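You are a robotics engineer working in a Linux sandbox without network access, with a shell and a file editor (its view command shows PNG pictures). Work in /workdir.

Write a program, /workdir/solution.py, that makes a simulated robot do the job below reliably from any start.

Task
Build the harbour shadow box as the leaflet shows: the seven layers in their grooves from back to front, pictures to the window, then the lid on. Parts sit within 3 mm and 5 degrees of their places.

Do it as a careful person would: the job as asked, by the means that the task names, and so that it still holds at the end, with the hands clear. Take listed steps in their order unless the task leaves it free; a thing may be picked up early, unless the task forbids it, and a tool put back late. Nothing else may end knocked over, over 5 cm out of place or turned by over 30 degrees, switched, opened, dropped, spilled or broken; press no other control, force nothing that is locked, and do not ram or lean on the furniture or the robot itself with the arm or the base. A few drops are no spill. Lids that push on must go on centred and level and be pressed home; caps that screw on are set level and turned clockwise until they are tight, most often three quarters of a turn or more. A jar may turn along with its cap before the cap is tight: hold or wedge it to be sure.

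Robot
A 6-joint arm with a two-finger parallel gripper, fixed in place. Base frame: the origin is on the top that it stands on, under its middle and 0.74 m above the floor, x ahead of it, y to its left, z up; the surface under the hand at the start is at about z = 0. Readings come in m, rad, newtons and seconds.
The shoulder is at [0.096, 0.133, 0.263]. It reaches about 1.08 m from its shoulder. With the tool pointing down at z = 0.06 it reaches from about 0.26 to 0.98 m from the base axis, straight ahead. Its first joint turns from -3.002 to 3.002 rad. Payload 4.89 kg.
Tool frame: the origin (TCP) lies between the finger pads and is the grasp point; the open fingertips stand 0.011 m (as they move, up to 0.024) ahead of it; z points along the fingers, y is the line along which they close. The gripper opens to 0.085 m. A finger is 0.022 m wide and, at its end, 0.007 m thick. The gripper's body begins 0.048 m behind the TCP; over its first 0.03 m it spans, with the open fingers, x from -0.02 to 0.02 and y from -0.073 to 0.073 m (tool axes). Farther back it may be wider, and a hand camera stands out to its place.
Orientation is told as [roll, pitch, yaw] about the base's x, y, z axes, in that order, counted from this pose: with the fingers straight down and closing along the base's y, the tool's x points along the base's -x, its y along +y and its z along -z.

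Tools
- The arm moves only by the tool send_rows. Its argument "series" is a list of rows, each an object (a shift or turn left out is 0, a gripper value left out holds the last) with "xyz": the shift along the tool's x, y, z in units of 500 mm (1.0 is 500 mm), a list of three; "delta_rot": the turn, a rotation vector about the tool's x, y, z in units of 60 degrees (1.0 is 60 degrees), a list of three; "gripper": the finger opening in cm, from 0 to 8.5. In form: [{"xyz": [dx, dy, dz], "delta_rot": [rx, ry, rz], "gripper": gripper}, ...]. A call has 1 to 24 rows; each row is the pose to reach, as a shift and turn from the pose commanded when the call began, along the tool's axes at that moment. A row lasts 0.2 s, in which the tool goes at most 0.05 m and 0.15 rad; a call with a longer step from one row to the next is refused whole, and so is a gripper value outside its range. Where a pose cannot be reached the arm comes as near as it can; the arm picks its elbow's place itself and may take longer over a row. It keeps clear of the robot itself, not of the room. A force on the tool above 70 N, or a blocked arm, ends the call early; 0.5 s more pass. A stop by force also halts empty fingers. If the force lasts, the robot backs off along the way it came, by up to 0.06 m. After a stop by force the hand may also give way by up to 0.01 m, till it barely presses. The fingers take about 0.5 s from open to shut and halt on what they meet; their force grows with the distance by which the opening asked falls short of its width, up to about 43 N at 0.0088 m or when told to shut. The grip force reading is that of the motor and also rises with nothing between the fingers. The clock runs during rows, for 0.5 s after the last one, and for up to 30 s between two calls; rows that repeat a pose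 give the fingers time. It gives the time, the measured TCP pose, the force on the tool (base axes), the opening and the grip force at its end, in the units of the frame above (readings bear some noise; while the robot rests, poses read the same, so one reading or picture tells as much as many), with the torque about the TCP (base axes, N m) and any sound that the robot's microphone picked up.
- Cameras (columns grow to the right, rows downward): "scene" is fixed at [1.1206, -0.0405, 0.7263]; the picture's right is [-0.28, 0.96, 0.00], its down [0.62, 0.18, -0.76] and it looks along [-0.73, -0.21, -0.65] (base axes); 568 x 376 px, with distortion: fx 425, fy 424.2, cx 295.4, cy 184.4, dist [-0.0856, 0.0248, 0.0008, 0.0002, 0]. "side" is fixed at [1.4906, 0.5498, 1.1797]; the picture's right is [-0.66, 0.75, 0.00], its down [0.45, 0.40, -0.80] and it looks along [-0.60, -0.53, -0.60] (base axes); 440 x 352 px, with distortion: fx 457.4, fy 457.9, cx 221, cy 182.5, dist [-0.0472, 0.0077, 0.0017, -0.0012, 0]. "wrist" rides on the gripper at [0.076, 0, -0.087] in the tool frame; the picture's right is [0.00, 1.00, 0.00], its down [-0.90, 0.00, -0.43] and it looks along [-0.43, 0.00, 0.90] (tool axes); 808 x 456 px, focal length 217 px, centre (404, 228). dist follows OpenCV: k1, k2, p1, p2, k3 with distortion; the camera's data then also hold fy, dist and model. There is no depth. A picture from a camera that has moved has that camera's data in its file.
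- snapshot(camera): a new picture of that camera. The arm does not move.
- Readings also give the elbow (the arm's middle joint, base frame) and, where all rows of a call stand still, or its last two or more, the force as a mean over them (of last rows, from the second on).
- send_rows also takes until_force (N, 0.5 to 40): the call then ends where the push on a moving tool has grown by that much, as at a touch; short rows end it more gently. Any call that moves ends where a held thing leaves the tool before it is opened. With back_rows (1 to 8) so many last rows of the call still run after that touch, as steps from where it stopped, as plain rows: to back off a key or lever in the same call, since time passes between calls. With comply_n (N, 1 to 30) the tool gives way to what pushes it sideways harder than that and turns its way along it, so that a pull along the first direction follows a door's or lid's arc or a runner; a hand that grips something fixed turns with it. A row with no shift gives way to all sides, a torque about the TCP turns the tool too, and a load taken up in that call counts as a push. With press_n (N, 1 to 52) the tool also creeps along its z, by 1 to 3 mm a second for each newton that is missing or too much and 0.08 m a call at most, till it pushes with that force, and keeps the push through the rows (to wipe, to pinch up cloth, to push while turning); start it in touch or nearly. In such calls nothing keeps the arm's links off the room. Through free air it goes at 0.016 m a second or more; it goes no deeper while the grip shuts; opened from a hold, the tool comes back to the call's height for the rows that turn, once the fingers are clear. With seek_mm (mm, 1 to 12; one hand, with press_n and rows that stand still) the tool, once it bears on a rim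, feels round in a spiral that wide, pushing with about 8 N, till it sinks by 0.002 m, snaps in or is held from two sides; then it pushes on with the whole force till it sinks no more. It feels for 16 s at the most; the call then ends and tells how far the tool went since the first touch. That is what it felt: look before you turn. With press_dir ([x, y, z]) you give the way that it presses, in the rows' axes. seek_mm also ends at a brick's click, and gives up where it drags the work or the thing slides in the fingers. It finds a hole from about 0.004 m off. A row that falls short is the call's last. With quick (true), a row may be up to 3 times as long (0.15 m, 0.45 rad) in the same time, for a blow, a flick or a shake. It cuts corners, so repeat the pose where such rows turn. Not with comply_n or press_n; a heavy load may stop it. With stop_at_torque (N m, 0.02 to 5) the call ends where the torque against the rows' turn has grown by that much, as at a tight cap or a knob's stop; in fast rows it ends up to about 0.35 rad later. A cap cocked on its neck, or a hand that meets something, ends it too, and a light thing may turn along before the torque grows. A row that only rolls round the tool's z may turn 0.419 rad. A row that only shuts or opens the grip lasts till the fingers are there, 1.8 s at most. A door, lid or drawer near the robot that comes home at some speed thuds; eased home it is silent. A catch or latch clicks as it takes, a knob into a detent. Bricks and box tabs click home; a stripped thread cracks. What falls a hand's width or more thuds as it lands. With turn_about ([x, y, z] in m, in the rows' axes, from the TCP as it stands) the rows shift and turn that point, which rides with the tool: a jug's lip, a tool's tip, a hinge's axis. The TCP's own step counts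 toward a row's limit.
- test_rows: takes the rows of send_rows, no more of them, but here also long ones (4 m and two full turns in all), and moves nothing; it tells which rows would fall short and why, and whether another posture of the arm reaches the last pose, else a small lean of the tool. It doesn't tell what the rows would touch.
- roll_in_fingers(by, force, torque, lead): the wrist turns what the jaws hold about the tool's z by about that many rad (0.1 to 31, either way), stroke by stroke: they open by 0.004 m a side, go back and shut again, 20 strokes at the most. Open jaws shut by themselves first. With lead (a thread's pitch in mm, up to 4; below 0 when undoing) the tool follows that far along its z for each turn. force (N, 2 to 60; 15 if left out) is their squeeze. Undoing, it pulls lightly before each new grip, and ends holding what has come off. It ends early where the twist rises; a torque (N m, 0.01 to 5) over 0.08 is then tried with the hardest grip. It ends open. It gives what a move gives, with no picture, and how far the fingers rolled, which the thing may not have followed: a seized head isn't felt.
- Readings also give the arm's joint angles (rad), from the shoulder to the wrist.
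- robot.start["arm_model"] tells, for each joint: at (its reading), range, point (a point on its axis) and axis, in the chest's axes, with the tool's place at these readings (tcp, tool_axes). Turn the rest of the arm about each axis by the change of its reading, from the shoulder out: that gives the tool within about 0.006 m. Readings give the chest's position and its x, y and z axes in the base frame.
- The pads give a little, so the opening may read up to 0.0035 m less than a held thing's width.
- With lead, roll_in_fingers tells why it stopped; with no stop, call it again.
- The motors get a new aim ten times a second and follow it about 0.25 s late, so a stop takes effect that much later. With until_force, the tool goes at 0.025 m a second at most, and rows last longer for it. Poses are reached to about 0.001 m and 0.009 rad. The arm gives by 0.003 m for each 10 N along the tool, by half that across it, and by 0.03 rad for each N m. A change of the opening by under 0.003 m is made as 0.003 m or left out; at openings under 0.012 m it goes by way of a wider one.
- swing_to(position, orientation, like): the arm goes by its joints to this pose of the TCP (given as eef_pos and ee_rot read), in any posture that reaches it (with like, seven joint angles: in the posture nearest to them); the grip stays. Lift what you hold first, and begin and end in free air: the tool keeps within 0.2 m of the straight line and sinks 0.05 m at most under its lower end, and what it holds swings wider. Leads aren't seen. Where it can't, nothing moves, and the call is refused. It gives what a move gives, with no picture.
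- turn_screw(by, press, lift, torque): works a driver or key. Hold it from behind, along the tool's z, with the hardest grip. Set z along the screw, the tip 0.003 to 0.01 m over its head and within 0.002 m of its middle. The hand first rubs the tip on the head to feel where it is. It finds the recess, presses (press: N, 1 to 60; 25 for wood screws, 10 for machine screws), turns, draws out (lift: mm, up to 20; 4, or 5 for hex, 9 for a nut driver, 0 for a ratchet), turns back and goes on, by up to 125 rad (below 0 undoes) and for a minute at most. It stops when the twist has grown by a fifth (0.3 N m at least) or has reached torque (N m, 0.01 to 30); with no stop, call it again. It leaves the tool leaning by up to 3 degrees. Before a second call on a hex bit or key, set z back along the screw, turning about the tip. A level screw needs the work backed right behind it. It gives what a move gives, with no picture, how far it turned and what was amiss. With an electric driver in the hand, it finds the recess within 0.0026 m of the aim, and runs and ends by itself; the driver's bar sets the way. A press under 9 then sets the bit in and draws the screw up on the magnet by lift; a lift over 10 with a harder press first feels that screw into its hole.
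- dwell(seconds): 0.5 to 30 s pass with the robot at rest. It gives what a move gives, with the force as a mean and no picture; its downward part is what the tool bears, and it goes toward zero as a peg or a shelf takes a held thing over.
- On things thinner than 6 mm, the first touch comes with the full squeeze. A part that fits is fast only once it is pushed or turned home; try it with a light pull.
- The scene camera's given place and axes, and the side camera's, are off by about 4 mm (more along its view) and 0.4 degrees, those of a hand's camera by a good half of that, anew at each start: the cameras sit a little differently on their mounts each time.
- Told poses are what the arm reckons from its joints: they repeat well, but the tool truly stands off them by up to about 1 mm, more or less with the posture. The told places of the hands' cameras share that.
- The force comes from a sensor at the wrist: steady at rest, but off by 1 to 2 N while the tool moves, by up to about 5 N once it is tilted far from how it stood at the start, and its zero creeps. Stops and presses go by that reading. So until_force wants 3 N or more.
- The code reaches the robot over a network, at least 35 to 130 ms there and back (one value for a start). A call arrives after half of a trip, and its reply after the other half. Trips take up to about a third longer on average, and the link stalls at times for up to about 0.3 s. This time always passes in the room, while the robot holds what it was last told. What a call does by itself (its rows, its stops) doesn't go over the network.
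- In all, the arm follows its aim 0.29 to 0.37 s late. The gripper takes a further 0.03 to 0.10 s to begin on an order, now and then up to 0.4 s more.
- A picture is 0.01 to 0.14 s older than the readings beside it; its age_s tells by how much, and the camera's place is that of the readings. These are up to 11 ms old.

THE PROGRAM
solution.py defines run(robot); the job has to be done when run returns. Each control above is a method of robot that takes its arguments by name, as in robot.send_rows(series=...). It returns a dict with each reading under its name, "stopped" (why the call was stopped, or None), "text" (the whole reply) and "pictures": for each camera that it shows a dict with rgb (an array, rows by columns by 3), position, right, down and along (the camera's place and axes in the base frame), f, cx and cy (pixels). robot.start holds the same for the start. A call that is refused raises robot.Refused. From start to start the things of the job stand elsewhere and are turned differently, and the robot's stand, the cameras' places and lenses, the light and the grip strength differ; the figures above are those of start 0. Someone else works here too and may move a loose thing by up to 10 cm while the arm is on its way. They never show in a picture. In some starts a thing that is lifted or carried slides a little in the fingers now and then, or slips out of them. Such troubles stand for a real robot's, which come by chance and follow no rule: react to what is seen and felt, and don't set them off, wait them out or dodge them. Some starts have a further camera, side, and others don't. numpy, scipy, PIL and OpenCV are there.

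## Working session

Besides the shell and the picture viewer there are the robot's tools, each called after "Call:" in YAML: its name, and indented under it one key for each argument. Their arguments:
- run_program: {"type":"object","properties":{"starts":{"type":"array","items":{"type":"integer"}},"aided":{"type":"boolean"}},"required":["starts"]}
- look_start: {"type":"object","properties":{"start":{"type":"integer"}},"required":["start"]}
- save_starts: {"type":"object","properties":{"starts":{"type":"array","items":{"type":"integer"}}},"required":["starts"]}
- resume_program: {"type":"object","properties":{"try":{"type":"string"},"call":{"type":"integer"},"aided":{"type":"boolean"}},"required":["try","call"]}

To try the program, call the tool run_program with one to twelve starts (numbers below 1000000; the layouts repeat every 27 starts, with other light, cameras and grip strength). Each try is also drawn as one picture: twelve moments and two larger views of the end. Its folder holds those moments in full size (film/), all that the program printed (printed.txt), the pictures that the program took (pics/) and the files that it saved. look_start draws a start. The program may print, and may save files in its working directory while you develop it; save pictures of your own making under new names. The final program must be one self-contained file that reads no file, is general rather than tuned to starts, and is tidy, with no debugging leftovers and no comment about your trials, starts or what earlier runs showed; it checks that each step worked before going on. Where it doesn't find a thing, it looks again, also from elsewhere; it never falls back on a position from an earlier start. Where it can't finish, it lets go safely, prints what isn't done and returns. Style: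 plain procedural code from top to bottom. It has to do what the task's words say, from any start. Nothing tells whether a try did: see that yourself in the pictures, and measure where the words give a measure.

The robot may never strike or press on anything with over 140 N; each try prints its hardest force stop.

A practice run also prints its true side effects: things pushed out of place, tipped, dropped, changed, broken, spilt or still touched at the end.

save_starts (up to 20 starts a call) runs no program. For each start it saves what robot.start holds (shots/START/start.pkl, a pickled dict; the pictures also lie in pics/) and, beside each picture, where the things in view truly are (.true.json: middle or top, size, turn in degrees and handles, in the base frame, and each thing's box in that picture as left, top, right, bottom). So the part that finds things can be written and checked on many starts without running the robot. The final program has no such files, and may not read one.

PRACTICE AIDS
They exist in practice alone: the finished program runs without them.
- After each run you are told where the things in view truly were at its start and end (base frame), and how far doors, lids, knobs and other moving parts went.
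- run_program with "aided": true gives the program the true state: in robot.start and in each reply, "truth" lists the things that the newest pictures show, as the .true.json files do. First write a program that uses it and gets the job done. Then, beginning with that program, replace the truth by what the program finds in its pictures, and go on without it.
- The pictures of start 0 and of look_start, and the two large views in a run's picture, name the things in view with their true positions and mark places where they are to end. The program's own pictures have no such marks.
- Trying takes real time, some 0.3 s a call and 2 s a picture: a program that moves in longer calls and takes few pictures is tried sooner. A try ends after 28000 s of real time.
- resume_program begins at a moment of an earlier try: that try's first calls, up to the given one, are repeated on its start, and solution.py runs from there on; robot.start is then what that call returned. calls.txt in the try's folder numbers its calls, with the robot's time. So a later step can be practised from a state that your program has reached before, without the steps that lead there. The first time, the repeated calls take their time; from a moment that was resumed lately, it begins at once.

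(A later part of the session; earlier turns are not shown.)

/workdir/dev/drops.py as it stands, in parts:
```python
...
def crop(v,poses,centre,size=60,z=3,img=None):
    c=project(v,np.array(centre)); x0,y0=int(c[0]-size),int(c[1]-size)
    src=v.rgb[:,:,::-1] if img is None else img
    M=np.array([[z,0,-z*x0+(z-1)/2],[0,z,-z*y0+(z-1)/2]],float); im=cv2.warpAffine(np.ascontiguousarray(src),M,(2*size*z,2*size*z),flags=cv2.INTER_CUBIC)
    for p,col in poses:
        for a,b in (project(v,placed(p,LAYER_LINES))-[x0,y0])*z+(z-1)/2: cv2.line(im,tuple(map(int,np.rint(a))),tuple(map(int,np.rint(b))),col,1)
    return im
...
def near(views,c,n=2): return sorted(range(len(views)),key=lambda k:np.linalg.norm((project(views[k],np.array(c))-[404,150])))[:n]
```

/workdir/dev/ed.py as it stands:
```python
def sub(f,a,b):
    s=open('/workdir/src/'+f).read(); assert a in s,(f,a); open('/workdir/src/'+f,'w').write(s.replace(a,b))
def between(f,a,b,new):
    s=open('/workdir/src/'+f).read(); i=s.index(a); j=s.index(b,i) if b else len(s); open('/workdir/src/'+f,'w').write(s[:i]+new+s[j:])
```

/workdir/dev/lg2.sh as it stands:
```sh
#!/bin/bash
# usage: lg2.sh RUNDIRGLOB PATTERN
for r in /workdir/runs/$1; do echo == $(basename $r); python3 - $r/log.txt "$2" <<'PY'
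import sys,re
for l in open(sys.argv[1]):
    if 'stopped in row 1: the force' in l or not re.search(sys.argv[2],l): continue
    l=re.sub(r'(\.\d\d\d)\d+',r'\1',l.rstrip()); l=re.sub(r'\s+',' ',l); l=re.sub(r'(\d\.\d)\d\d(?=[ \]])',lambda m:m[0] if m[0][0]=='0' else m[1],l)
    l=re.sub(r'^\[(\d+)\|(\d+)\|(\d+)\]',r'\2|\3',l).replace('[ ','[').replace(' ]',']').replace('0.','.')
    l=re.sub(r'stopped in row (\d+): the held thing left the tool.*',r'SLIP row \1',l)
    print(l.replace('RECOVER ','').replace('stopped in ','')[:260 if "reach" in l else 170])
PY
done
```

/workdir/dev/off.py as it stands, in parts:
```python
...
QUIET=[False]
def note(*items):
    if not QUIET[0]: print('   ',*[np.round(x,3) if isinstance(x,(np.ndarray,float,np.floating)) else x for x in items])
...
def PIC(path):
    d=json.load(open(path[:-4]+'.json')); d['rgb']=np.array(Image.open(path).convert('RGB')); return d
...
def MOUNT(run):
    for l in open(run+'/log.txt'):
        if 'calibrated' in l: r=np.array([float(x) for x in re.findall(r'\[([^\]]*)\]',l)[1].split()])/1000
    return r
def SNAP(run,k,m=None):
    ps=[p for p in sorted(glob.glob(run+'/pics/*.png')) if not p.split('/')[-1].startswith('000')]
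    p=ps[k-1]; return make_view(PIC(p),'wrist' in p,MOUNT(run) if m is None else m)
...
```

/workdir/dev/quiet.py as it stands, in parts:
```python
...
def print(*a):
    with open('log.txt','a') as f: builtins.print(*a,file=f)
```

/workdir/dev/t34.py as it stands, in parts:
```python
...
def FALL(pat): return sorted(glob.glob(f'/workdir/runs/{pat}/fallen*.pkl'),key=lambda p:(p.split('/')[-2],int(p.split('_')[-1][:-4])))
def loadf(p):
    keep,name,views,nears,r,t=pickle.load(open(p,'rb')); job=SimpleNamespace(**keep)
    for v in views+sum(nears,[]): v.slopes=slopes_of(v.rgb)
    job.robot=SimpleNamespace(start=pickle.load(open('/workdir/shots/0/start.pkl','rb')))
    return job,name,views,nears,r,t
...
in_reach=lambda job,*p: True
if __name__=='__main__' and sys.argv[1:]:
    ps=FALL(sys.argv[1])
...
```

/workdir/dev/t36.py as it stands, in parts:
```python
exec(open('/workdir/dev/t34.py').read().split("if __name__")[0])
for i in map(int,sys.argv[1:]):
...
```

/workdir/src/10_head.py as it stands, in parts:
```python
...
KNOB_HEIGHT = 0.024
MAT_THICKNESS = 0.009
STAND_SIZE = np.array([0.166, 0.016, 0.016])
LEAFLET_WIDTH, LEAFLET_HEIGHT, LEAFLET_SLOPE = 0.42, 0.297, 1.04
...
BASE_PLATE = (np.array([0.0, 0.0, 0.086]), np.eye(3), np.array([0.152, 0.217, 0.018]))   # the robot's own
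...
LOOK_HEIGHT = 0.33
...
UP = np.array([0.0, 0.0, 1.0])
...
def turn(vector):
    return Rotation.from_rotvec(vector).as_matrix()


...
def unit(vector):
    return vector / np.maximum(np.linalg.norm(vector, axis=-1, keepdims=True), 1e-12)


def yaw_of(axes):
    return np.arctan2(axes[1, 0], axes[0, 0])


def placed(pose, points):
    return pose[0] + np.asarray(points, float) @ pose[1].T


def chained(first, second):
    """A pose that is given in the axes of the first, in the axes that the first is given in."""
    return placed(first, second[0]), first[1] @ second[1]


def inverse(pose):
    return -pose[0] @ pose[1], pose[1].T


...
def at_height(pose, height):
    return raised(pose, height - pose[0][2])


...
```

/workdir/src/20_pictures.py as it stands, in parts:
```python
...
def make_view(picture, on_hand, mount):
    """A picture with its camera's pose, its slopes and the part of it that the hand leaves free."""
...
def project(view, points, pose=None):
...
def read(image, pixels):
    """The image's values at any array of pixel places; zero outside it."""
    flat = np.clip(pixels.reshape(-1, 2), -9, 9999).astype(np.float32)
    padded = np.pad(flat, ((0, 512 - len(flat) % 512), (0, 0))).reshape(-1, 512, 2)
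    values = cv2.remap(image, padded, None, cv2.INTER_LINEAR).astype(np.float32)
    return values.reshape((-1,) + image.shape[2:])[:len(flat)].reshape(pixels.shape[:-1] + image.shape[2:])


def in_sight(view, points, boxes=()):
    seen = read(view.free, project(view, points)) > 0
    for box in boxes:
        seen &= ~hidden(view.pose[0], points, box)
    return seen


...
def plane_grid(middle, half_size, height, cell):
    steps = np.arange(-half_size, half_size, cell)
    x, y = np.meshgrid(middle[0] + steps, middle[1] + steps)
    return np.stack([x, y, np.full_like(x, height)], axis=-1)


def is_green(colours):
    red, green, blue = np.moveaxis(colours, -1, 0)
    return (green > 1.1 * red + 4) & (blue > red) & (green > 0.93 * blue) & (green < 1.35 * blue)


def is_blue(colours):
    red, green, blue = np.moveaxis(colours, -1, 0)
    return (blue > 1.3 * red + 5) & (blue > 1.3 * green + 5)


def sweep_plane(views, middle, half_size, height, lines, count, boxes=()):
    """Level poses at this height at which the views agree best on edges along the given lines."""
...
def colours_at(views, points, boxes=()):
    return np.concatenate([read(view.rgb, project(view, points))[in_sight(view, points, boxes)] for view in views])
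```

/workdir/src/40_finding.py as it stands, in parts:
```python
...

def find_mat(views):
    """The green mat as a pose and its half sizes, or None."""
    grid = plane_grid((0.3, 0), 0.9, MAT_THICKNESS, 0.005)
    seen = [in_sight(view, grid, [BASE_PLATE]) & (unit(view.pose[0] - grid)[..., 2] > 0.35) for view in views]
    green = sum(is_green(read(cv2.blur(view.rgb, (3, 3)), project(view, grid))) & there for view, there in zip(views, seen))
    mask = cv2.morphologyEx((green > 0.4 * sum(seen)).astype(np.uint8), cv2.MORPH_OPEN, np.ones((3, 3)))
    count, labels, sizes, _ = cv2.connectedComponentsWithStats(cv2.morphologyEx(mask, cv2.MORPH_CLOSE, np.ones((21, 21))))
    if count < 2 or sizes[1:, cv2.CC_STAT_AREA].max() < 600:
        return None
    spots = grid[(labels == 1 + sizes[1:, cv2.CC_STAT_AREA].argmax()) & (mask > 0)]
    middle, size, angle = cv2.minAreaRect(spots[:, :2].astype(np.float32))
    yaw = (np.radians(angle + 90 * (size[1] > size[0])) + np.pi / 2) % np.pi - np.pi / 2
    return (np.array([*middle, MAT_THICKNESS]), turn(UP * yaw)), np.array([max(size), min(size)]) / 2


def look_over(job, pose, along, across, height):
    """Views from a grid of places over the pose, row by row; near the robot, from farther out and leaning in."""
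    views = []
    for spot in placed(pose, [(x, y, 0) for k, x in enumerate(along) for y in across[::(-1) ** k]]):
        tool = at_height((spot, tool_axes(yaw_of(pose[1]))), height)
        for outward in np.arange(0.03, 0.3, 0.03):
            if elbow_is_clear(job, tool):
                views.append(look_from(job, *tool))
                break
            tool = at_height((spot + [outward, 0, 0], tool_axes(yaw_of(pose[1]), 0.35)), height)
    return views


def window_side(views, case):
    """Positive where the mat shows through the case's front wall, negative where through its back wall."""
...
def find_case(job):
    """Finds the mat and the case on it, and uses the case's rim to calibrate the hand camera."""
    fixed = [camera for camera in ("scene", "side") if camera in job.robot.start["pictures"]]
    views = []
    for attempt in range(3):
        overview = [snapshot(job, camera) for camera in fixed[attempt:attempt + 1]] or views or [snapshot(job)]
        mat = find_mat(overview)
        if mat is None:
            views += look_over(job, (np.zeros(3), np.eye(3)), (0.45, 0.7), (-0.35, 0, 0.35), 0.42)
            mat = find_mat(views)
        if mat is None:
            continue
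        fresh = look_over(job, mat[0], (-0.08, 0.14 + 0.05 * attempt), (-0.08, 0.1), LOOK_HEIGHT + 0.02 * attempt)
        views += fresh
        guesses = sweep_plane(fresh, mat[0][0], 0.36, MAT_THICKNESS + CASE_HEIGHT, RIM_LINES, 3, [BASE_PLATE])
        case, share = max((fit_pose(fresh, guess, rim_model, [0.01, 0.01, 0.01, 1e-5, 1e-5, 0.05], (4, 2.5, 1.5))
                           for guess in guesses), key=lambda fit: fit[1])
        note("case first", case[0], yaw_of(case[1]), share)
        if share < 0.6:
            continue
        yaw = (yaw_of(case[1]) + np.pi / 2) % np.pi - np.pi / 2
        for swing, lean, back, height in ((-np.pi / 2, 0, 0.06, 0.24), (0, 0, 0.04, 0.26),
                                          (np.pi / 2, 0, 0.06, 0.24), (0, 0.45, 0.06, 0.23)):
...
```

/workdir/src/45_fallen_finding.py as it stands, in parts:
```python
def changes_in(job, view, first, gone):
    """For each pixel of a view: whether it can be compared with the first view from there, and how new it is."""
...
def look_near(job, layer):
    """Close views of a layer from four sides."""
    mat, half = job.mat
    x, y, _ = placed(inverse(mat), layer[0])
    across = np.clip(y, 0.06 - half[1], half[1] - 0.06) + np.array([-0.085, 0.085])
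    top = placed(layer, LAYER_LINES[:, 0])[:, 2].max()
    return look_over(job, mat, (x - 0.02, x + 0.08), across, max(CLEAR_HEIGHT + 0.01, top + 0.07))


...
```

Call:
run_program:
  starts: [47,48,49,50]
  aided: true

```text
start 47: the program ran to its end; ended at 681 s after 380 calls; force stops 0; side effects: none; picture: runs/037_start47/film.png
truly, at the start (base frame, m): sun layer middle [0.254, -0.426, 0.066], turned -180.0 degrees; cloud layer middle [0.704, -0.261, 0.066], turned -180.0 degrees; cliff layer middle [0.704, -0.421, 0.066], turned -180.0 degrees; boat layer middle [0.254, -0.301, 0.066], turned -180.0 degrees; whale layer middle [0.704, -0.181, 0.066], turned -180.0 degrees; surf layer middle [0.254, -0.364, 0.066], turned -180.0 degrees; kelp layer middle [0.704, -0.341, 0.066], turned -180.0 degrees; shadow box lid middle [0.254, -0.2, 0.027], turned -180.0 degrees; shadow box case middle [0.479, -0.255, 0.078], turned -180.0 degrees
truly, at the end (base frame, m): sun layer middle [0.479, -0.293, 0.082], turned 180.0 degrees; cloud layer middle [0.479, -0.28, 0.082], turned -180.0 degrees; cliff layer middle [0.48, -0.267, 0.082], turned -180.0 degrees; boat layer middle [0.479, -0.255, 0.082], turned 180.0 degrees; whale layer middle [0.479, -0.241, 0.082], turned 180.0 degrees; surf layer middle [0.479, -0.229, 0.082], turned 180.0 degrees; kelp layer middle [0.479, -0.216, 0.082], turned 180.0 degrees; shadow box lid middle [0.48, -0.255, 0.159], turned 180.0 degrees; shadow box case middle [0.479, -0.255, 0.078], turned 180.0 degrees; shadow box project board middle [0.479, -0.295, 0.013], turned -180.0 degrees; shadow box leaflet middle [0.448, -0.572, 0.133], turned -179.0 degrees
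The shadow box is built.

start 48: the program ran to its end; ended at 862 s after 444 calls; force stops 0; side effects: none; picture: runs/037_start48/film.png
truly, at the start (base frame, m): sun layer middle [0.255, -0.376, 0.066], turned -180.0 degrees; cloud layer middle [0.705, -0.211, 0.066], turned -180.0 degrees; cliff layer middle [0.705, -0.371, 0.066], turned -180.0 degrees; boat layer middle [0.255, -0.251, 0.066], turned -180.0 degrees; whale layer middle [0.705, -0.131, 0.066], turned 180.0 degrees; surf layer middle [0.255, -0.314, 0.066], turned -180.0 degrees; kelp layer middle [0.705, -0.291, 0.066], turned -180.0 degrees; shadow box lid middle [0.255, -0.15, 0.027], turned -180.0 degrees; shadow box case middle [0.48, -0.205, 0.078], turned -180.0 degrees; shadow box project board middle [0.48, -0.245, 0.013], turned -180.0 degrees
truly, at the end (base frame, m): sun layer middle [0.48, -0.244, 0.082], turned 180.0 degrees; cloud layer middle [0.48, -0.231, 0.082], turned 180.0 degrees; cliff layer middle [0.48, -0.218, 0.082], turned 180.0 degrees; boat layer middle [0.48, -0.205, 0.082], turned -180.0 degrees; whale layer middle [0.481, -0.192, 0.082], turned 180.0 degrees; surf layer middle [0.48, -0.179, 0.082], turned 180.0 degrees; kelp layer middle [0.524, -0.285, 0.096], turned 151.0 degrees; shadow box lid middle [0.255, -0.15, 0.027], turned 180.0 degrees; shadow box case middle [0.48, -0.205, 0.078], turned 180.0 degrees; shadow box leaflet middle [0.487, -0.516, 0.133], turned -179.0 degrees; shadow box project board middle [0.48, -0.245, 0.013], turned 180.0 degrees
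Stopped: the kelp layer lies where the hand cannot get at it. Not done: kelp, lid.

start 49: the program ran to its end; ended at 342 s after 197 calls; force stops 0; side effects: none; picture: runs/037_start49/film.png
truly, at the start (base frame, m): sun layer middle [0.254, -0.376, 0.066], turned -180.0 degrees; cloud layer middle [0.704, -0.211, 0.066], turned -180.0 degrees; cliff layer middle [0.704, -0.371, 0.066], turned -180.0 degrees; boat layer middle [0.254, -0.251, 0.066], turned -180.0 degrees; whale layer middle [0.704, -0.131, 0.066], turned -180.0 degrees; surf layer middle [0.254, -0.314, 0.066], turned -180.0 degrees; kelp layer middle [0.704, -0.291, 0.066], turned -180.0 degrees; shadow box lid middle [0.254, -0.15, 0.027], turned -180.0 degrees; shadow box case middle [0.479, -0.205, 0.078], turned -180.0 degrees
truly, at the end (base frame, m): sun layer middle [0.254, -0.376, 0.066], turned -180.0 degrees; cloud layer middle [0.704, -0.211, 0.066], turned -180.0 degrees; cliff layer middle [0.704, -0.371, 0.066], turned -180.0 degrees; boat layer middle [0.254, -0.251, 0.066], turned -180.0 degrees; whale layer middle [0.704, -0.131, 0.066], turned -180.0 degrees; surf layer middle [0.254, -0.314, 0.066], turned -180.0 degrees; kelp layer middle [0.704, -0.291, 0.066], turned -180.0 degrees; shadow box lid middle [0.254, -0.15, 0.027], turned -180.0 degrees; cotton cloth middle [1.018, -0.197, 0.019], its own corners [[1.13, -0.269, 0.015], [1.094, -0.172, 0.001], [1.086, -0.063, 0.001], [0.912, -0.243, 0.001]], 31% lying open
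Stopped: the sun layer was not found. Not done: sun, cloud, cliff, boat, whale, surf, kelp, lid.

start 50: the program ran to its end; ended at 702 s after 387 calls; force stops 0; side effects: none; picture: runs/037_start50/film.png
truly, at the start (base frame, m): sun layer middle [0.254, -0.326, 0.066], turned -180.0 degrees; cloud layer middle [0.704, -0.161, 0.066], turned -180.0 degrees; cliff layer middle [0.704, -0.321, 0.066], turned -180.0 degrees; boat layer middle [0.254, -0.201, 0.066], turned -180.0 degrees; whale layer middle [0.704, -0.081, 0.066], turned -180.0 degrees; surf layer middle [0.254, -0.264, 0.066], turned -180.0 degrees; kelp layer middle [0.704, -0.241, 0.066], turned -180.0 degrees; shadow box lid middle [0.254, -0.1, 0.027], turned -180.0 degrees
truly, at the end (base frame, m): sun layer middle [0.48, -0.194, 0.082], turned -180.0 degrees; cloud layer middle [0.48, -0.181, 0.082], turned -180.0 degrees; cliff layer middle [0.479, -0.167, 0.082], turned -180.0 degrees; boat layer middle [0.479, -0.155, 0.082], turned -180.0 degrees; whale layer middle [0.48, -0.142, 0.082], turned -180.0 degrees; surf layer middle [0.48, -0.129, 0.082], turned -180.0 degrees; kelp layer middle [0.479, -0.116, 0.082], turned -180.0 degrees; shadow box lid middle [0.479, -0.155, 0.159], turned -180.0 degrees; shadow box case middle [0.479, -0.155, 0.078], turned -180.0 degrees; shadow box project board middle [0.479, -0.195, 0.013], turned -180.0 degrees; shadow box leaflet middle [0.451, -0.47, 0.133], turned -180.0 degrees
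The shadow box is built.
```

```bash
cd /workdir; dev/lg2.sh '037_start49' '.' | cut -c1-170 | sed -n '1,60p' | grep -v "lid \[" | head -50
```

```text
== 037_start49
10|5 case first [.482 -.204 .148] .001 .981
18|9 calibrated [-.686 -2.6 1.8 4.9 -.408 3.5] [.479 -.204 .145] .001 .984
36|18 window .426 mat [.565 -.242 .009] [.235 .152]
36|18 standing [.704 -.130 .065] .004 .917 [.271 .462 .894] [.493 .511 .523]
36|18 standing [.704 -.370 .064] -.002 .895 [.458 .527 .662] None
36|18 standing [.704 -.209 .066] .008 .881 [.786 .901 1.0] [.428 .444 .430]
36|18 standing [.704 -.291 .065] -.003 .862 [.286 .594 .516] [.458 .553 .516]
36|18 [[.74 .8 .68 .4 .12 .55 .69]
 [.68 .49 .26 .69 .69 .53 .58]
 [.53 .16 .31 .69 .73 .55 .57]
 [.65 .71 .58 .44 .7 .82 .23]]
54|27 standing [.704 -.13 .065] .006 .919 [.288 .485 .947] [.516 .532 .549]
54|27 standing [.704 -.21 .063] .005 .901 [.802 .925 1.1] [.473 .485 .470]
54|27 standing [.704 -.370 .064] -.001 .884 [.471 .537 .675] None
54|27 standing [.704 -.290 .063] .001 .874 [.300 .609 .536] [.487 .545 .523]
54|27 [[.74 .79 .67 .41 .13 .55 .7]
 [.49 .13 .29 .66 .7 .53 .54]
 [.68 .49 .25 .69 .69 .54 .59]
 [.6 .67 .56 .41 .66 .77 .18]]
72|36 standing [.704 -.210 .065] .011 .912 [.798 .919 1.1] [.460 .480 .460]
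72|36 standing [.704 -.130 .066] .007 .893 [.284 .485 .947] [.518 .516 .516]
72|36 standing [.705 -.370 .063] -.004 .887 [.481 .547 .702] None
72|36 standing [.704 -.290 .064] .002 .862 [.304 .615 .543] [.473 .558 .536]
72|36 [[.49 .13 .29 .66 .7 .53 .54]
 [.73 .79 .69 .4 .13 .55 .69]
 [.69 .48 .25 .7 .7 .53 .6]
 [.64 .68 .55 .44 .69 .79 .2]]
90|45 leaflet [.429 -.488 .132] 3.138
91|46 scene camera [-3.3 .204 3.6] .736
109|55 standing [.704 -.211 .064] .006 .914 [.761 .873 1.0] [.463 .480 .463]
109|55 standing [.704 -.130 .065] .007 .895 [.267 .459 .900] [.516 .516 .516]
109|55 standing [.704 -.291 .063] .004 .85 [.279 .573 .503] [.475 .560 .543]
109|55 standing [.705 -.370 .062] -.008 .822 [.452 .522 .668] None
109|55 [[.48 .14 .27 .65 .69 .51 .53]
 [.73 .81 .7 .4 .13 .56 .7]
 [.66 .69 .56 .45 .7 .81 .23]
 [.73 .54 .31 .74 .74 .56 .62]]
109|55 FITS .53 .50 .50 .50 .48 .47
109|55 FALLEN far [.910 .018 .065] [.786 -.103 .608] [-.553 -.553 .622] .142 [.127 . -.007]
114|57 STOP [.961 -.066 .219] [.002 -.005 .002] [. -.4 -.3] .025 .1 reach out of reach, approached as far as the arm can: row 3 (row 3: joint 3 at its end (1 is at the sh
116|58 STOP [.962 -.076 .219] [.002 -.011 .002] [. -.2 -.4] .025 .1 reach out of reach, approached as far as the arm can: row 1 (row 1: joint 3 at its end (1 is at the sh
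117|59 FITS .86 .83 .82 .79 .76 .61
117|59 FALLEN near [.954 .095 .064] [.113 -.611 -.783] [-.890 .287 -.353] .244 [.084 .15 .005]
117|59 FALLEN far [.954 .095 .064] [.113 -.611 -.783] [-.890 .287 -.353] .244 [.084 .15 .005]
122|61 STOP [.960 -.064 .220] [-.003 -.003 -.005] [. -.3 -.4] .025 .1 reach out of reach, approached as far as the arm can: row 1 (row 1: joint 3 at its end (1 is at the 
124|62 STOP [.960 -.069 .220] [-.001 -.003 -.005] [.4 .1 -.2] .025 .2 reach out of reach, approached as far as the arm can: row 1 (row 1: joint 3 at its end (1 is at the 
125|63 FITS .91 .90 .89 .89 .85 .84
125|63 FALLEN near [.954 .097 .064] [.095 -.623 -.775] [-.884 .304 -.353] .264 [.083 .15 .004]
144|73 standing [.704 -.210 .065] .004 .911 [.781 .899 1.0] [.469 .491 .476]
```

```bash
cd /workdir && dev/lg2.sh '037_start4[78]' 'PLAN|TRUE found|RECOVER (grip|at grasp touch|clear.*(touch|slip)|laid)|STOP|Error|anew|TRUE lid|lid grip' | cut -c1-150; dev/lg2.sh '037_start50' 'PLAN|TRUE found|RECOVER (grip|at grasp touch|clear.*(touch|slip)|laid)|STOP|Error|anew|TRUE lid|lid grip' | cut -c1-150
```

```text
== 037_start47
45|21 PLAN cloud surf lid
69|29 STOP [.480 -.270 .286] [.002 .002 .009] [-.9 .2 -.9] .0 .0 row 6: SELF DROP the held thing left the tool
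102|46 TRUE found cloud [.471 -.266 .171] 158.0 84 [.094 .249] off [-.346 -.702 -.508] n,u [.999 .951]
103|46 grip 2509 0 1 .0 [65.1 26.8] [. . .043] [. . -1.] [.325 -.018 -.945] -.362 .95
201|73 STOP [.478 -.229 .261] [. .001 .049] [-.2 .8 .6] .0 .0 row 3: SELF DROP the held thing left the tool
234|90 TRUE found surf [.487 -.296 .148] -17.0 0 [.147 .149] off [-.415 -.079 -.398] n,u [1. 1.]
235|90 grip 1639 19 bar 1.0 [14.43 17.] [-.070 -.006 .03] [. -1. .] [.001 .002 -1.] -1.39 .991
242|90 laid touch [.471 .103 5.7] [1.1 -.2 1.3] [.01 .09 .02]
274|105 TRUE found surf [.505 -.22 .148] -33.0 0 [.147 .149] off [-.452 -.154 -.138] n,u [1. 1.]
275|105 grip 2191 0 1 .1 [9.0 21.0] [. . .043] [. . -1.] [-.547 -.836 .004] -.578 .95
326|118 TRUE lid [.254 -.2 .027] -18.0 0 [.009 .045] seen [.253 -.199 .020] [-.008 .002 1.]
327|118 lid grip 0 .44
332|118 STOP [.489 -.254 .213] [-.003 .444 -.002] [.6 -.1 -.1] .0 .0 row 11: SELF DROP the held thing left the tool
360|132 TRUE lid lies ([.41, -.237, .165], -18.0, 0, [.147, .183]) found [.410 -.237 .158]
365|135 TRUE lid [.41 -.237 .165] -18.0 0 [.147 .183] seen [.410 -.237 .158] [.001 -.010 .999]
366|135 lid grip 0 .44
== 037_start48
45|21 PLAN whale kelp
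129|47 STOP [.479 -.2 .291] [-.004 .004 -.583] [.4 -.2 .5] .0 .1 row 2: SELF DROP the held thing left the tool
162|64 TRUE found whale [.542 -.156 .128] 14.0 122 [.074 .182] off [2.6 -53.7 85.1] n,u [-.230 .349]
164|64 grip 212 1 bar 1.37 [2.4 12.4] [.045 -.001 .049] [-.642 .766 .] [.007 -.269 -.963] -1.56 -.581
167|64 at grasp touch 7.1 [.8 -.2 1.8]
199|79 TRUE found whale [.542 -.156 .128] 14.0 122 [.074 .182] off [2.8 -54.0 86.4] n,u [-.232 .349]
201|79 grip 202 1 bar 1.9 [2.5 12.4] [.045 -.001 .049] [-.642 .766 .] [.007 -.271 -.962] -1.56 -.581
204|79 at grasp touch 7.0 [.1 -.4 2.2]
236|94 TRUE found whale [.542 -.156 .128] 14.0 122 [.074 .182] off [-.124 .444 -.444] n,u [-.43 -.427]
237|94 grip 531 0 bar 1.0 [12.4 17.] [-.070 .006 -.014] [. 1. .] [-.570 -.621 -.537] -2.2 -2.152
244|94 laid touch [.327 .148 5.8] [.1 -.6 1.7] [.08 .01 .01]
276|109 TRUE found whale [.505 -.172 .148] 147.0 180 [.147 .149] off [-.268 .477 -.565] n,u [1. 1.]
277|109 grip 2146 0 1 .0 [7.7 2.991] [. . .043] [. . -1.] [-.550 -.834 .006] -.581 .949
330|121 STOP [.505 -.214 .295] [.002 .003 -.935] [.2 -.1 .1] .0 .0 row 11: SELF DROP the held thing left the tool
363|138 TRUE found kelp [.524 -.285 .096] 151.0 65 [.009 .182] off [49.5 7.531 61.8] n,u [-.884 -.207]
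365|138 grip 192 1 bar 1.3 [2.2 12.4] [.045 -.001 .049] [-.642 .766 .] [.008 -.265 -.964] -1.5 -.581
368|138 at grasp touch 7.0 [.6 -1.1 1.7]
400|153 TRUE found kelp [.524 -.285 .096] 151.0 65 [.009 .182] off [46.0 89.4 42.1] n,u [-.896 -.509]
403|153 grip 927 1 1 1.5 [9.0 16.2] [.062 . .] [-1. . .] [-.322 .383 -.865] -3.0 .949
440|168 TRUE found kelp [.524 -.285 .096] 151.0 65 [.009 .182] off [58.9 66.6 69.1] n,u [-.895 -.205]
== 037_start50
45|21 PLAN boat kelp lid
113|42 STOP [.479 -.154 .261] [-.002 . .093] [.4 . .5] .0 .0 row 2: SELF DROP the held thing left the tool
146|59 TRUE found boat [.486 -.151 .182] -17.0 93 [.111 .254] off [-.572 .192 .143] n,u [.999 .979]
147|59 grip 3381 0 1 .0 [77.7 26.8] [. . .043] [. . -1.] [-.192 -.081 -.977] .179 .951
218|77 STOP [.679 -.232 .294] [-.002 -.003 -.121] [.7 -1.1 .2] .0 .0 row 4: SELF DROP the held thing left the tool
259|98 TRUE found kelp [.705 -.305 .024] -18.0 15 [.009 .04] off [.588 -5.3 .058] n,u [.991 .991]
261|98 grip 580 1 bar 1.0 [6.5 16.1] [-.021 -.006 .049] [. -1. .] [.012 -.129 -.991] -3.1 -.579
269|98 laid touch [-.170 -.172 6.5] [-.7 -.4 1.8] [.01 -.07 -.01]
301|113 TRUE found kelp [.504 -.12 .148] -33.0 0 [.147 .149] off [.114 .987 -.068] n,u [1. 1.]
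302|113 grip 2040 0 1 .1 [8.7 2.985] [. . .043] [. . -1.] [-.546 -.837 .007] -.573 .951
333|120 TRUE lid [.254 -.1 .027] -18.0 0 [.009 .045] seen [.254 -.099 .020] [-.000 .002 1.]
334|120 lid grip 0 .44
339|120 STOP [.489 -.154 .211] [-.004 .442 .002] [-.5 -.8 -.6] .0 .1 row 12: SELF DROP the held thing left the tool
367|134 TRUE lid lies ([.445, -.146, .165], -18.0, 0, [.147, .183]) found [.445 -.145 .157]
372|137 TRUE lid [.445 -.146 .165] -18.0 0 [.147 .183] seen [.445 -.145 .157] [.004 .005 1.]
373|137 lid grip 0 .44
```

```bash
cd /workdir && cat > dev/t37.py <<'E'
exec(open('/workdir/dev/off.py').read())
run='/workdir/runs/037_start49'; m=MOUNT(run)
ov=[SNAP(run,1)]; fresh=[SNAP(run,k) for k in range(2,10)]; sv=[SNAP(run,k) for k in range(10,19)]
ims=[]
for views in (ov,fresh+ov,sv):
    print(find_mat(views)[0][0],find_mat(views)[1])
    grid = plane_grid((0.45, -0.2), 0.45, MAT_THICKNESS, 0.005)
    seen = [in_sight(view, grid, [BASE_PLATE]) & (unit(view.pose[0] - grid)[..., 2] > 0.35) for view in views]
    green = sum(is_green(read(cv2.blur(view.rgb, (3, 3)), project(view, grid))) & there for view, there in zip(views, seen))
    ims.append(cv2.resize(np.dstack([(green>0.4*sum(seen))*120,green/(sum(seen)+1e-6)*255,(sum(seen)==0)*255]).astype(np.uint8),(300,300)))
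a=np.hstack([cv2.resize(ov[0].rgb,(400,265)),cv2.resize(sv[1].rgb,(500,265))])[:,:,::-1]
cv2.imwrite('/workdir/v/a.png',np.vstack([np.hstack(ims),a]))
E
python3 dev/t37.py; grep -h " window " runs/0{14,35,36,37}*/log.txt | cut -d' ' -f2- | tr '\n' '|' | sed 's/window//g; s/mat//g; s/  */ /g'
```

```text
[ 0.48 -0.25  0.01] [0.32 0.15]
[ 0.57 -0.24  0.01] [0.23 0.15]
[ 0.56 -0.24  0.01] [0.23 0.15]
 -0.576 [ 0.48 -0.295 0.009] [0.325 0.155]| 0.611 [ 0.43 -0.245 0.009] [0.325 0.155]| 0.569 [ 0.48 -0.295 0.009] [0.325 0.155]| 0.588 [ 0.43 -0.245 0.009] [0.325 0.155]| 0.513 [ 0.4775 -0.295 0.009 ] [0.3225 0.155 ]| -0.562 [ 0.48 -0.295 0.009] [0.325 0.155]| 0.573 [ 0.48 -0.245 0.009] [0.325 0.155]| 0.583 [ 0.48 -0.245 0.009] [0.325 0.155]| 0.581 [ 0.48 -0.195 0.009] [0.325 0.155]| 0.589 [ 0.4775 -0.295 0.009 ] [0.3275 0.155 ]| 0.601 [ 0.48 -0.295 0.009] [0.325 0.155]| 0.627 [ 0.4775 -0.295 0.009 ] [0.3275 0.155 ]| 0.659 [ 0.4325 -0.245 0.009 ] [0.3325 0.155 ]| 0.587 [ 0.43 -0.245 0.009] [0.325 0.155]| 0.532 [ 0.4775 -0.295 0.009 ] [0.3225 0.155 ]| 0.58 [ 0.48 -0.295 0.009] [0.325 0.155]| 0.584 [ 0.43 -0.245 0.009] [0.325 0.155]| 0.536 [ 0.48 -0.245 0.009] [0.325 0.155]| 0.538 [ 0.4275 -0.245 0.009 ] [0.3225 0.155 ]| 0.504 [ 0.4775 -0.195 0.009 ] [0.3225 0.155 ]| 0.584 [ 0.43 -0.245 0.009] [0.325 0.155]| 0.61 [ 0.48 -0.295 0.009] [0.325 0.155]| 0.617 [ 0.43 -0.245 0.009] [0.325 0.155]| 0.589 [ 0.48 -0.295 0.009] [0.325 0.155]| 0.6 [ 0.48 -0.295 0.009] [0.325 0.155]| 0.509 [ 0.48 -0.245 0.009] [0.325 0.155]| 0.426 [ 0.565 -0.2425 0.009 ] [0.235 0.1525]| 0.596 [ 0.4825 -0.195 0.009 ] [0.3275 0.155 ]|
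```

View /workdir/v/a.png

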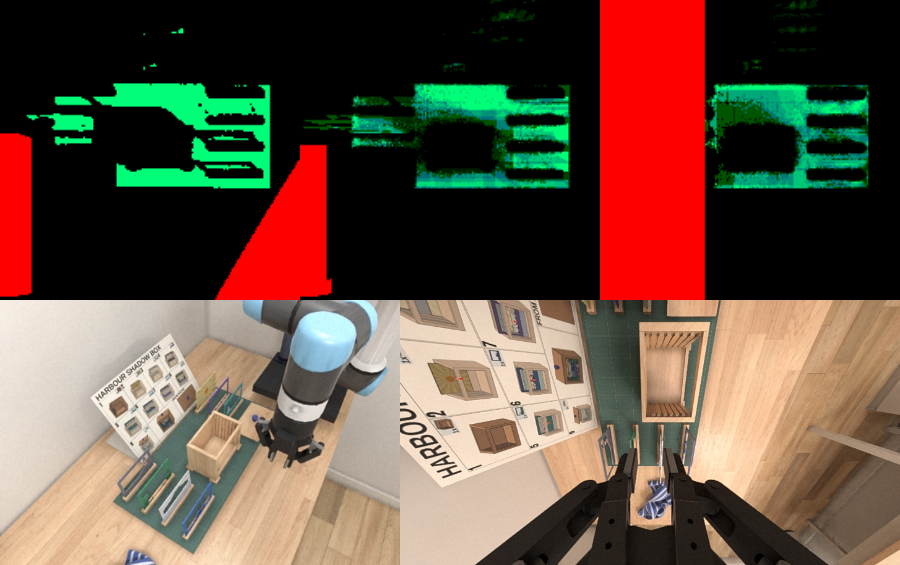

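```bash
cd /workdir && cat > dev/t38.py <<'E'
exec(open('/workdir/dev/off.py').read())
for run in sorted(glob.glob('/workdir/runs/01[4]_*')+glob.glob('/workdir/runs/03[567]_*')):
    L=open(run+'/log.txt').read(); c=np.array(re.findall(r'calibrated \[[^\]]*\] \[([^\]]*)\]',L)[0].split(),float); M=c*[1,1,0]+[0,-.04,.009]
    vs=[SNAP(run,k) for k in range(2,6)]
    out=[]
    for views,pts in ((vs,[[-.2,-.1,0],[-.25,-.04,0],[-.17,-.04,0]]),(vs,[[.12,.1,0],[0,.13,0],[0.1,-.1,0]]),([SNAP(run,1)],[[.12,.1,0],[0,.13,0],[0.3,0,0]])):
        col=colours_at(views,(M+np.array(pts)[:,None]+plane_grid((0,0),.006,0,.003).reshape(-1,3)).reshape(-1,3)); col=col[col[:,0]<col[:,1]*1.1]
        m=np.median(col,0); out.append(f"g{m[1]:.0f} r{m[0]/m[1]:.2f} b{m[2]/m[1]:.2f}")
    print(run.split('start')[-1],*out,sep='  ',end=' || ')
E
python3 dev/t38.py
```

```text
123  g70 r0.75 b0.97  g101 r0.76 b0.97  g111 r0.79 b1.00 || 124  g81 r0.81 b0.91  g124 r0.81 b0.90  g124 r0.77 b0.94 || 125  g71 r0.80 b0.90  g102 r0.82 b0.91  g118 r0.79 b1.00 || 126  g69 r0.80 b0.91  g107 r0.79 b0.92  g92 r0.79 b1.02 || 127  g62 r0.82 b0.90  g98 r0.82 b0.90  g112 r0.78 b0.95 || 128  g94 r0.71 b0.95  g131 r0.76 b0.93  g120 r0.77 b0.98 || 129  g80 r0.78 b0.95  g117 r0.78 b0.95  g108 r0.77 b0.94 || 130  g72 r0.76 b0.92  g101 r0.79 b0.92  g99 r0.80 b0.91 || 131  g64 r0.77 b0.93  g101 r0.77 b0.93  g118 r0.78 b0.92 || 132  g70 r0.75 b0.94  g104 r0.77 b0.94  g124 r0.77 b0.94 || 30  g76 r0.78 b0.88  g120 r0.78 b0.90  g121 r0.75 b0.93 || 31  g80 r0.78 b0.94  g114 r0.78 b0.93  g97 r0.78 b0.96 || 32  g74 r0.66 b0.97  g110 r0.71 b0.97  g98 r0.78 b1.10 || 33  g71 r0.75 b0.92  g98 r0.80 b0.92  g109 r0.77 b0.94 || 35  g55 r0.80 b0.87  g85 r0.80 b0.88  g120 r0.77 b0.93 || 36  g65 r0.78 b0.94  g93 r0.77 b0.94  g116 r0.78 b0.90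 || 37  g54 r0.79 b0.93  g82 r0.80 b0.93  g121 r0.78 b0.97 || 38  g73 r0.81 b0.93  g104 r0.81 b0.93  g97 r0.76 b0.94 || 39  g64 r0.79 b0.90  g98 r0.79 b0.92  g97 r0.81 b0.94 || 40  g80 r0.83 b0.89  g111 r0.82 b0.88  g117 r0.76 b0.95 || 43  g82 r0.77 b0.93  g112 r0.80 b0.93  g106 r0.78 b1.03 || 44  g81 r0.74 b0.91  g103 r0.78 b0.92  g117 r0.79 b1.00 || 45  g82 r0.77 b0.91  g119 r0.80 b0.92  g132 r0.84 b0.93 || 46  g77 r0.77 b0.94  g113 r0.79 b0.92  g128 r0.80 b0.91 || 47  g84 r0.76 b0.94  g116 r0.78 b0.94  g116 r0.79 b0.93 || 48  g72 r0.83 b0.89  g104 r0.82 b0.90  g122 r0.79 b0.95 || 49  g74 r0.83 b0.87  g106 r0.85 b0.87  g110 r0.79 b0.98 || 50  g62 r0.74 b0.95  g89 r0.75 b0.96  g127 r0.80 b0.95 || 
```

```bash
cd /workdir && grep -n "job.mat\|half" src/[4-9]*.py | cut -c1-210
```

```text
src/40_finding.py:6:    """The green mat as a pose and its half sizes, or None."""
src/40_finding.py:79:        job.mount, job.mat = mount, find_mat(fresh + overview) or mat
src/40_finding.py:81:        job.mat = find_mat(views) or job.mat
src/40_finding.py:83:        note("window", side, "mat", job.mat[0][0], job.mat[1])
src/40_finding.py:114:    pose, half = job.mat
src/40_finding.py:115:    along = np.array([0.2 - half[0], 0.06, half[0] - 0.07]) + shift
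src/40_finding.py:116:    return look_over(job, pose, along, np.array([-half[1] - 0.02, 0, half[1] + 0.06]) + shift, LOOK_HEIGHT)
src/40_finding.py:148:    mat, half = job.mat
src/40_finding.py:151:    for guess in sweep_plane(views, mat[0], half[0] + 0.08, top, rectangle(LAYER_WIDTH, 0)[:1], 28, obstacles(job)):
src/40_finding.py:152:        if (np.abs(placed(inverse(mat), guess[0])[:2]) < half).all():
src/40_finding.py:182:        grid = plane_grid(job.mat[0][0], job.mat[1][0] + 0.14, height, 0.005)
src/40_finding.py:206:    mat, half = job.mat
src/40_finding.py:207:    feet = [chained(mat, (np.array([x, side * (half[1] + gap), 0]), turn(UP * np.pi * (side < 0)) @ turn([LEAFLET_SLOPE, 0, 0])))
src/45_fallen_finding.py:50:    spots = np.concatenate([plane_grid(job.mat[0][0], job.mat[1][0] + 0.15, height, 0.008).reshape(-1, 3)
src/45_fallen_finding.py:115:    mat, half = job.mat
src/45_fallen_finding.py:117:    across = np.clip(y, 0.06 - half[1], half[1] - 0.06) + np.array([-0.085, 0.085])
src/55_fallen.py:12:    mat, half = job.mat
src/55_fallen.py:14:    boxes = [BASE_PLATE, (-UP, np.eye(3), np.array([3, 3, 1])), (*at_height(mat, 0), np.array([*half + 0.005, MAT_THICKNESS])),
```

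```bash
cd /workdir && cat > /tmp/e.py <<'E'
exec(open('/workdir/dev/ed.py').read())
sub('10_head.py','MAT_THICKNESS = 0.009\n','MAT_HALF, MAT_THICKNESS = np.array([0.325, 0.155]), 0.009\n')
between('20_pictures.py','def is_green','def is_blue','''def is_green(colours, over_red=1.06):
    red, green, blue = np.moveaxis(colours, -1, 0)
    return (green > over_red * red + 2) & (blue > 0.93 * red) & (green > 0.85 * blue) & (green < 1.4 * blue)


''')
between('40_finding.py','def find_mat','def look_over','''def find_mat(views):
    """The pose of the green patch that has the mat's size, or None."""
    grid = plane_grid((0.3, 0), 0.9, MAT_THICKNESS, 0.005)
    seen = [in_sight(view, grid, [BASE_PLATE]) & (unit(view.pose[0] - grid)[..., 2] > 0.35) for view in views]
    colours = [read(cv2.blur(view.rgb, (3, 3)), project(view, grid)) for view in views]
    mat, least_miss = None, 0.03
    for over_red, votes in product((1.2, 1.12, 1.05), (0.55, 0.4, 0.25)):
        green = sum(is_green(colour, over_red) & there for colour, there in zip(colours, seen))
        mask = cv2.morphologyEx((green > votes * sum(seen)).astype(np.uint8), cv2.MORPH_OPEN, np.ones((3, 3)))
        count, labels = cv2.connectedComponents(cv2.morphologyEx(mask, cv2.MORPH_CLOSE, np.ones((21, 21))))
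        for spots in (grid[(labels == label) & (mask > 0)] for label in range(1, count)):
            middle, size, angle = cv2.minAreaRect(spots[:, :2].astype(np.float32))
            miss = np.abs(np.sort(size)[::-1] / 2 - MAT_HALF).sum()
            if miss < least_miss:
                yaw = (np.radians(angle + 90 * (size[1] > size[0])) + np.pi / 2) % np.pi - np.pi / 2
                mat, least_miss = (np.array([*middle, MAT_THICKNESS]), turn(UP * yaw)), miss
    note("mat miss", least_miss)
    return mat


''')
sub('40_finding.py','look_over(job, mat[0], (-0.08','look_over(job, mat, (-0.08')
sub('40_finding.py','sweep_plane(fresh, mat[0][0], 0.36','sweep_plane(fresh, mat[0], 0.36')
sub('40_finding.py','''"mat", job.mat[0][0], job.mat[1])''','''"mat", job.mat[0], yaw_of(job.mat[1]))''')
sub('40_finding.py','''    pose, half = job.mat
    along = np.array([0.2 - half[0], 0.06, half[0] - 0.07]) + shift
    return look_over(job, pose, along, np.array([-half[1] - 0.02, 0, half[1] + 0.06]) + shift, LOOK_HEIGHT)''',
'''    along, across = np.array([[-0.125, 0.06, 0.255], [-0.175, 0, 0.215]]) + shift
    return look_over(job, job.mat, along, across, LOOK_HEIGHT)''')
sub('40_finding.py','''    mat, half = job.mat
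    top =''','''    top =''')
sub('40_finding.py','sweep_plane(views, mat[0], half[0] + 0.08,','sweep_plane(views, job.mat[0], MAT_HALF[0] + 0.08,')
sub('40_finding.py','placed(inverse(mat), guess[0])[:2]) < half)','placed(inverse(job.mat), guess[0])[:2]) < MAT_HALF + 0.03)')
sub('40_finding.py','job.mat[0][0], job.mat[1][0] + 0.14','job.mat[0], MAT_HALF[0] + 0.14')
sub('40_finding.py','''    mat, half = job.mat
    feet = [chained(mat, (np.array([x, side * (half[1] + gap), 0])''','''    feet = [chained(job.mat, (np.array([x, side * (MAT_HALF[1] + gap), 0])''')
sub('45_fallen_finding.py','job.mat[0][0], job.mat[1][0] + 0.15','job.mat[0], MAT_HALF[0] + 0.15')
sub('45_fallen_finding.py','''    mat, half = job.mat
    x, y, _ = placed(inverse(mat), layer[0])
    across = np.clip(y, 0.06 - half[1], half[1] - 0.06)''','''    x, y, _ = placed(inverse(job.mat), layer[0])
    across = np.clip(y, 0.06 - MAT_HALF[1], MAT_HALF[1])''')
sub('45_fallen_finding.py','look_over(job, mat, (x','look_over(job, job.mat, (x')
sub('55_fallen.py','''    mat, half = job.mat
''','')
sub('55_fallen.py','(*at_height(mat, 0), np.array([*half + 0.005,','(*at_height(job.mat, 0), np.array([*MAT_HALF + 0.005,')
E
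python3 /tmp/e.py
sed -i 's/job=SimpleNamespace(\*\*keep)$/job=SimpleNamespace(**keep); job.mat=job.mat[0] if isinstance(job.mat[0],tuple) else job.mat/' dev/drops.py dev/t34.py; grep -n "job.mat" dev/drops.py dev/t34.py | cut -c1-120
cat > dev/t39.py <<'E'
exec(open('/workdir/dev/off.py').read()); QUIET[0]=True
runs=sorted(glob.glob('/workdir/runs/01[4]_*')+glob.glob('/workdir/runs/03[567]_*'))
for run in runs[int(sys.argv[1])::2]:
    L=open(run+'/log.txt').read(); c=np.array(re.findall(r'calibrated \[[^\]]*\] \[([^\]]*)\]',L)[0].split(),float); M=c*[1,1,0]+[0,-.04,.009]
    ov=[SNAP(run,1)]; fresh=[SNAP(run,k) for k in range(2,10)]; sv=[SNAP(run,k) for k in range(10,19)]
    side=[make_view(PIC(run+'/pics/000_side.png'),False,np.zeros(6))]
    f=lambda m:'-' if m is None else '%d,%d,%.0f'%(*np.round((m[0]-M)[:2]*1000),np.degrees(yaw_of(m[1])))
    print(run.split('start')[-1],*[f(find_mat(v)) for v in (ov,side,fresh+ov,sv)],'%.2f'%window_side(fresh+sv,(c,np.eye(3))),end=' | ')
E
python3 dev/t39.py 0 > /tmp/o1 & python3 dev/t39.py 1 > /tmp/o2; wait; cat /tmp/o1 /tmp/o2
```

```text
dev/drops.py:3:    keep,views,T=pickle.load(open(p,'rb')); job=SimpleNamespace(**keep); job.mat=job.mat[0] if isinstance
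dev/t34.py:4:    keep,name,views,nears,r,t=pickle.load(open(p,'rb')); job=SimpleNamespace(**keep); job.mat=job.mat[0] if
123 - - 0,0,0 0,0,0 0.62 | 125 3,0,0 -17,-1,0 0,0,0 0,0,0 0.61 | 127 - -27,-3,0 0,0,0 0,0,0 0.58 | 129 - - 1,0,0 1,0,0 0.60 | 131 - - -1,0,0 -1,0,0 0.64 | 30 - - 0,0,0 0,0,0 0.65 | 32 9,2,0 -6,-3,0 1,-1,0 1,-1,0 0.67 | 35 - - 0,0,0 -5,0,0 0.59 | 37 - - 0,0,0 0,0,0 0.62 | 39 - - 1,-1,0 1,-1,0 0.57 | 43 -7,-1,0 - -2,-1,0 0,-1,0 0.61 | 45 4,4,0 - 1,-1,0 1,-1,0 0.64 | 47 - - 1,-1,0 1,-1,0 0.62 | 49 3,0,0 - 1,0,0 - 0.58 | 124 - - 0,1,0 0,1,0 0.64 | 126 -5,-4,1 - 1,0,0 1,0,0 0.63 | 128 -2,-3,0 -2,-1,0 - -2,2,0 0.57 | 130 -22,12,0 -7,5,0 1,0,0 1,0,0 0.60 | 132 - - 0,0,0 1,0,0 0.63 | 31 -3,2,0 - 2,-1,0 2,-1,0 0.66 | 33 - 3,7,0 0,-1,0 0,-1,0 0.63 | 36 - - -1,-1,0 -1,-1,0 0.62 | 38 - - 1,-2,0 1,-2,0 0.57 | 40 - - -5,0,0 0,0,0 0.55 | 44 -11,-5,0 - 0,0,0 0,0,0 0.65 | 46 -2,2,0 - 1,-1,0 1,-1,0 0.62 | 48 - - 0,0,0 0,0,0 0.57 | 50 - - 1,-1,0 1,-1,0 0.62 | 
```

```bash
cd /workdir && cat > /tmp/e.py <<'E'
exec(open('/workdir/dev/ed.py').read())
sub('40_finding.py','''def find_mat(views):
    """The pose of the green patch that has the mat's size, or None."""''','''def find_mat(views, leeway=0.03):
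    """The pose of the green patch that comes nearest to the mat's size, or None."""''')
sub('40_finding.py','mat, least_miss = None, 0.03','mat, least_miss = None, leeway')
sub('40_finding.py','mat = find_mat(overview)','mat = find_mat(overview, 0.15)')
sub('40_finding.py','''            mat = find_mat(views)
''','''            mat = find_mat(views, 0.15)
''')
E
python3 /tmp/e.py
cat > dev/t39.py <<'E'
exec(open('/workdir/dev/off.py').read()); QUIET[0]=True
runs=sorted(glob.glob('/workdir/runs/01[4]_*')+glob.glob('/workdir/runs/03[567]_*'))
for run in runs[int(sys.argv[1])::2]:
    L=open(run+'/log.txt').read(); c=np.array(re.findall(r'calibrated \[[^\]]*\] \[([^\]]*)\]',L)[0].split(),float); M=c*[1,1,0]+[0,-.04,.009]
    ov=[SNAP(run,1)]
    side=[make_view(PIC(run+'/pics/000_side.png'),False,np.zeros(6))]
    f=lambda m:'-' if m is None else '%d,%d,%.0f'%(*np.round((m[0]-M)[:2]*1000),np.degrees(yaw_of(m[1])))
    print(run.split('start')[-1],*[f(find_mat(v,0.15)) for v in (ov,side)],end=' | ')
E
python3 dev/t39.py 0 > /tmp/o1 & python3 dev/t39.py 1 > /tmp/o2; wait; cat /tmp/o1 /tmp/o2
cat > dev/t40.py <<'E'
exec(open('/workdir/dev/t34.py').read().split("if __name__")[0])
ps=FALL('037_start48'); print([p.split('_')[-1] for p in ps]); rows=[]
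for i in (0,4):
    job,name,views,nears,r,t=loadf(ps[i]); c=np.array(t['centre'])
    gone=[o for o in job.homes if o==name or o not in job.todo]
    maps=[changes_in(job,v,f,gone) for v,f in zip(views,job.first_views)]
    ks=near(views,c,2)
    rows.append(np.hstack([crop(views[k],[(r,(0,0,255))],c,75,2) for k in ks]+[crop(views[ks[0]],[],c,75,2,(np.dstack([maps[ks[0]][...,0]*.4,maps[ks[0]][...,1],maps[ks[0]][...,1]])*255).astype(np.uint8))]))
    print(t)
cv2.imwrite('/workdir/v/a.png',np.vstack(rows))
E
python3 dev/t40.py;  dev/lg2.sh '037_start48' 'FITS|FALLEN' | cut -c1-150 | sed -n '2,5p;18,25p'
```

```text
123 -55,-27,0 103,3,0 | 125 3,0,0 -17,-1,0 | 127 -35,-33,0 -27,-3,0 | 129 98,12,0 93,-13,0 | 131 97,0,0 89,-2,0 | 30 80,-5,0 -60,0,0 | 32 9,2,0 -6,-3,0 | 35 105,-18,0 105,7,0 | 37 80,-5,0 80,0,0 | 39 96,7,0 111,7,0 | 43 -7,-1,0 93,-6,0 | 45 4,4,0 86,-6,0 | 47 93,2,0 -940,-101,-90 | 49 3,0,0 81,-3,0 | 124 -32,-2,0 88,-4,0 | 126 -5,-4,1 96,-10,0 | 128 -2,-3,0 -2,-1,0 | 130 -22,12,0 -7,5,0 | 132 90,-2,0 93,-2,0 | 31 -3,2,0 -56,4,0 | 33 -52,-38,0 3,7,0 | 36 89,-6,0 104,-6,0 | 38 98,-14,0 86,3,0 | 40 88,0,0 98,-8,0 | 44 -11,-5,0 92,-15,0 | 46 -2,2,0 93,7,0 | 48 90,-5,0 95,-2,0 | 50 98,-3,0 95,4,0 | ['152.pkl', '189.pkl', '226.pkl', '266.pkl', '353.pkl', '390.pkl', '430.pkl']
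{'name': 'whale layer', 'centre': [0.542, -0.156, 0.128], 'size': [0.152, 0.114, 0.002], 'yaw': 140.0, 'tilt': 122, 'foot_top_z': [0.074, 0.182]}
{'name': 'kelp layer', 'centre': [0.524, -0.285, 0.096], 'size': [0.152, 0.114, 0.002], 'yaw': 151.0, 'tilt': 65, 'foot_top_z': [0.009, 0.182]}
152|58 FITS 2.21 2.19 2.17 2.12 2.09 2.07
152|58 FALLEN far [.466 -.199 .096] [.004 -.823 -.567] [1. -.000 .008] .761 [.251 .15 -.001]
160|62 FITS 2.13 2.10 2.06 1.99 1.98 1.86
160|62 FALLEN near [.457 -.199 .095] [.012 -.825 -.564] [.999 .011 .004] .723 [.233 .15 -.003]
353|132 FITS 2.32 2.27 2.21 2.11 2.09 2.08
353|132 FALLEN far [.458 -.199 .094] [.010 -.821 -.57] [.999 .018 -.008] .806 [.277 .15 -.003]
361|136 FITS 2.10 2.07 2.06 1.96 1.96 1.93
361|136 FALLEN near [.460 -.199 .095] [.017 -.822 -.567] [.999 .017 .004] .7 [.245 .15 -.001]
390|147 FITS 2.28 2.23 2.20 2.06 2.04 2.04
390|147 FALLEN far [.458 -.199 .096] [.002 -.822 -.568] [1. -.003 .008] .779 [.253 .15 -.003]
398|151 FITS 2.16 2.13 2.11 1.98 1.96 1.78
398|151 FALLEN near [.469 -.191 .104] [-.001 -.914 -.404] [.946 .129 -.295] .718 [.261 .15 -.005]
```

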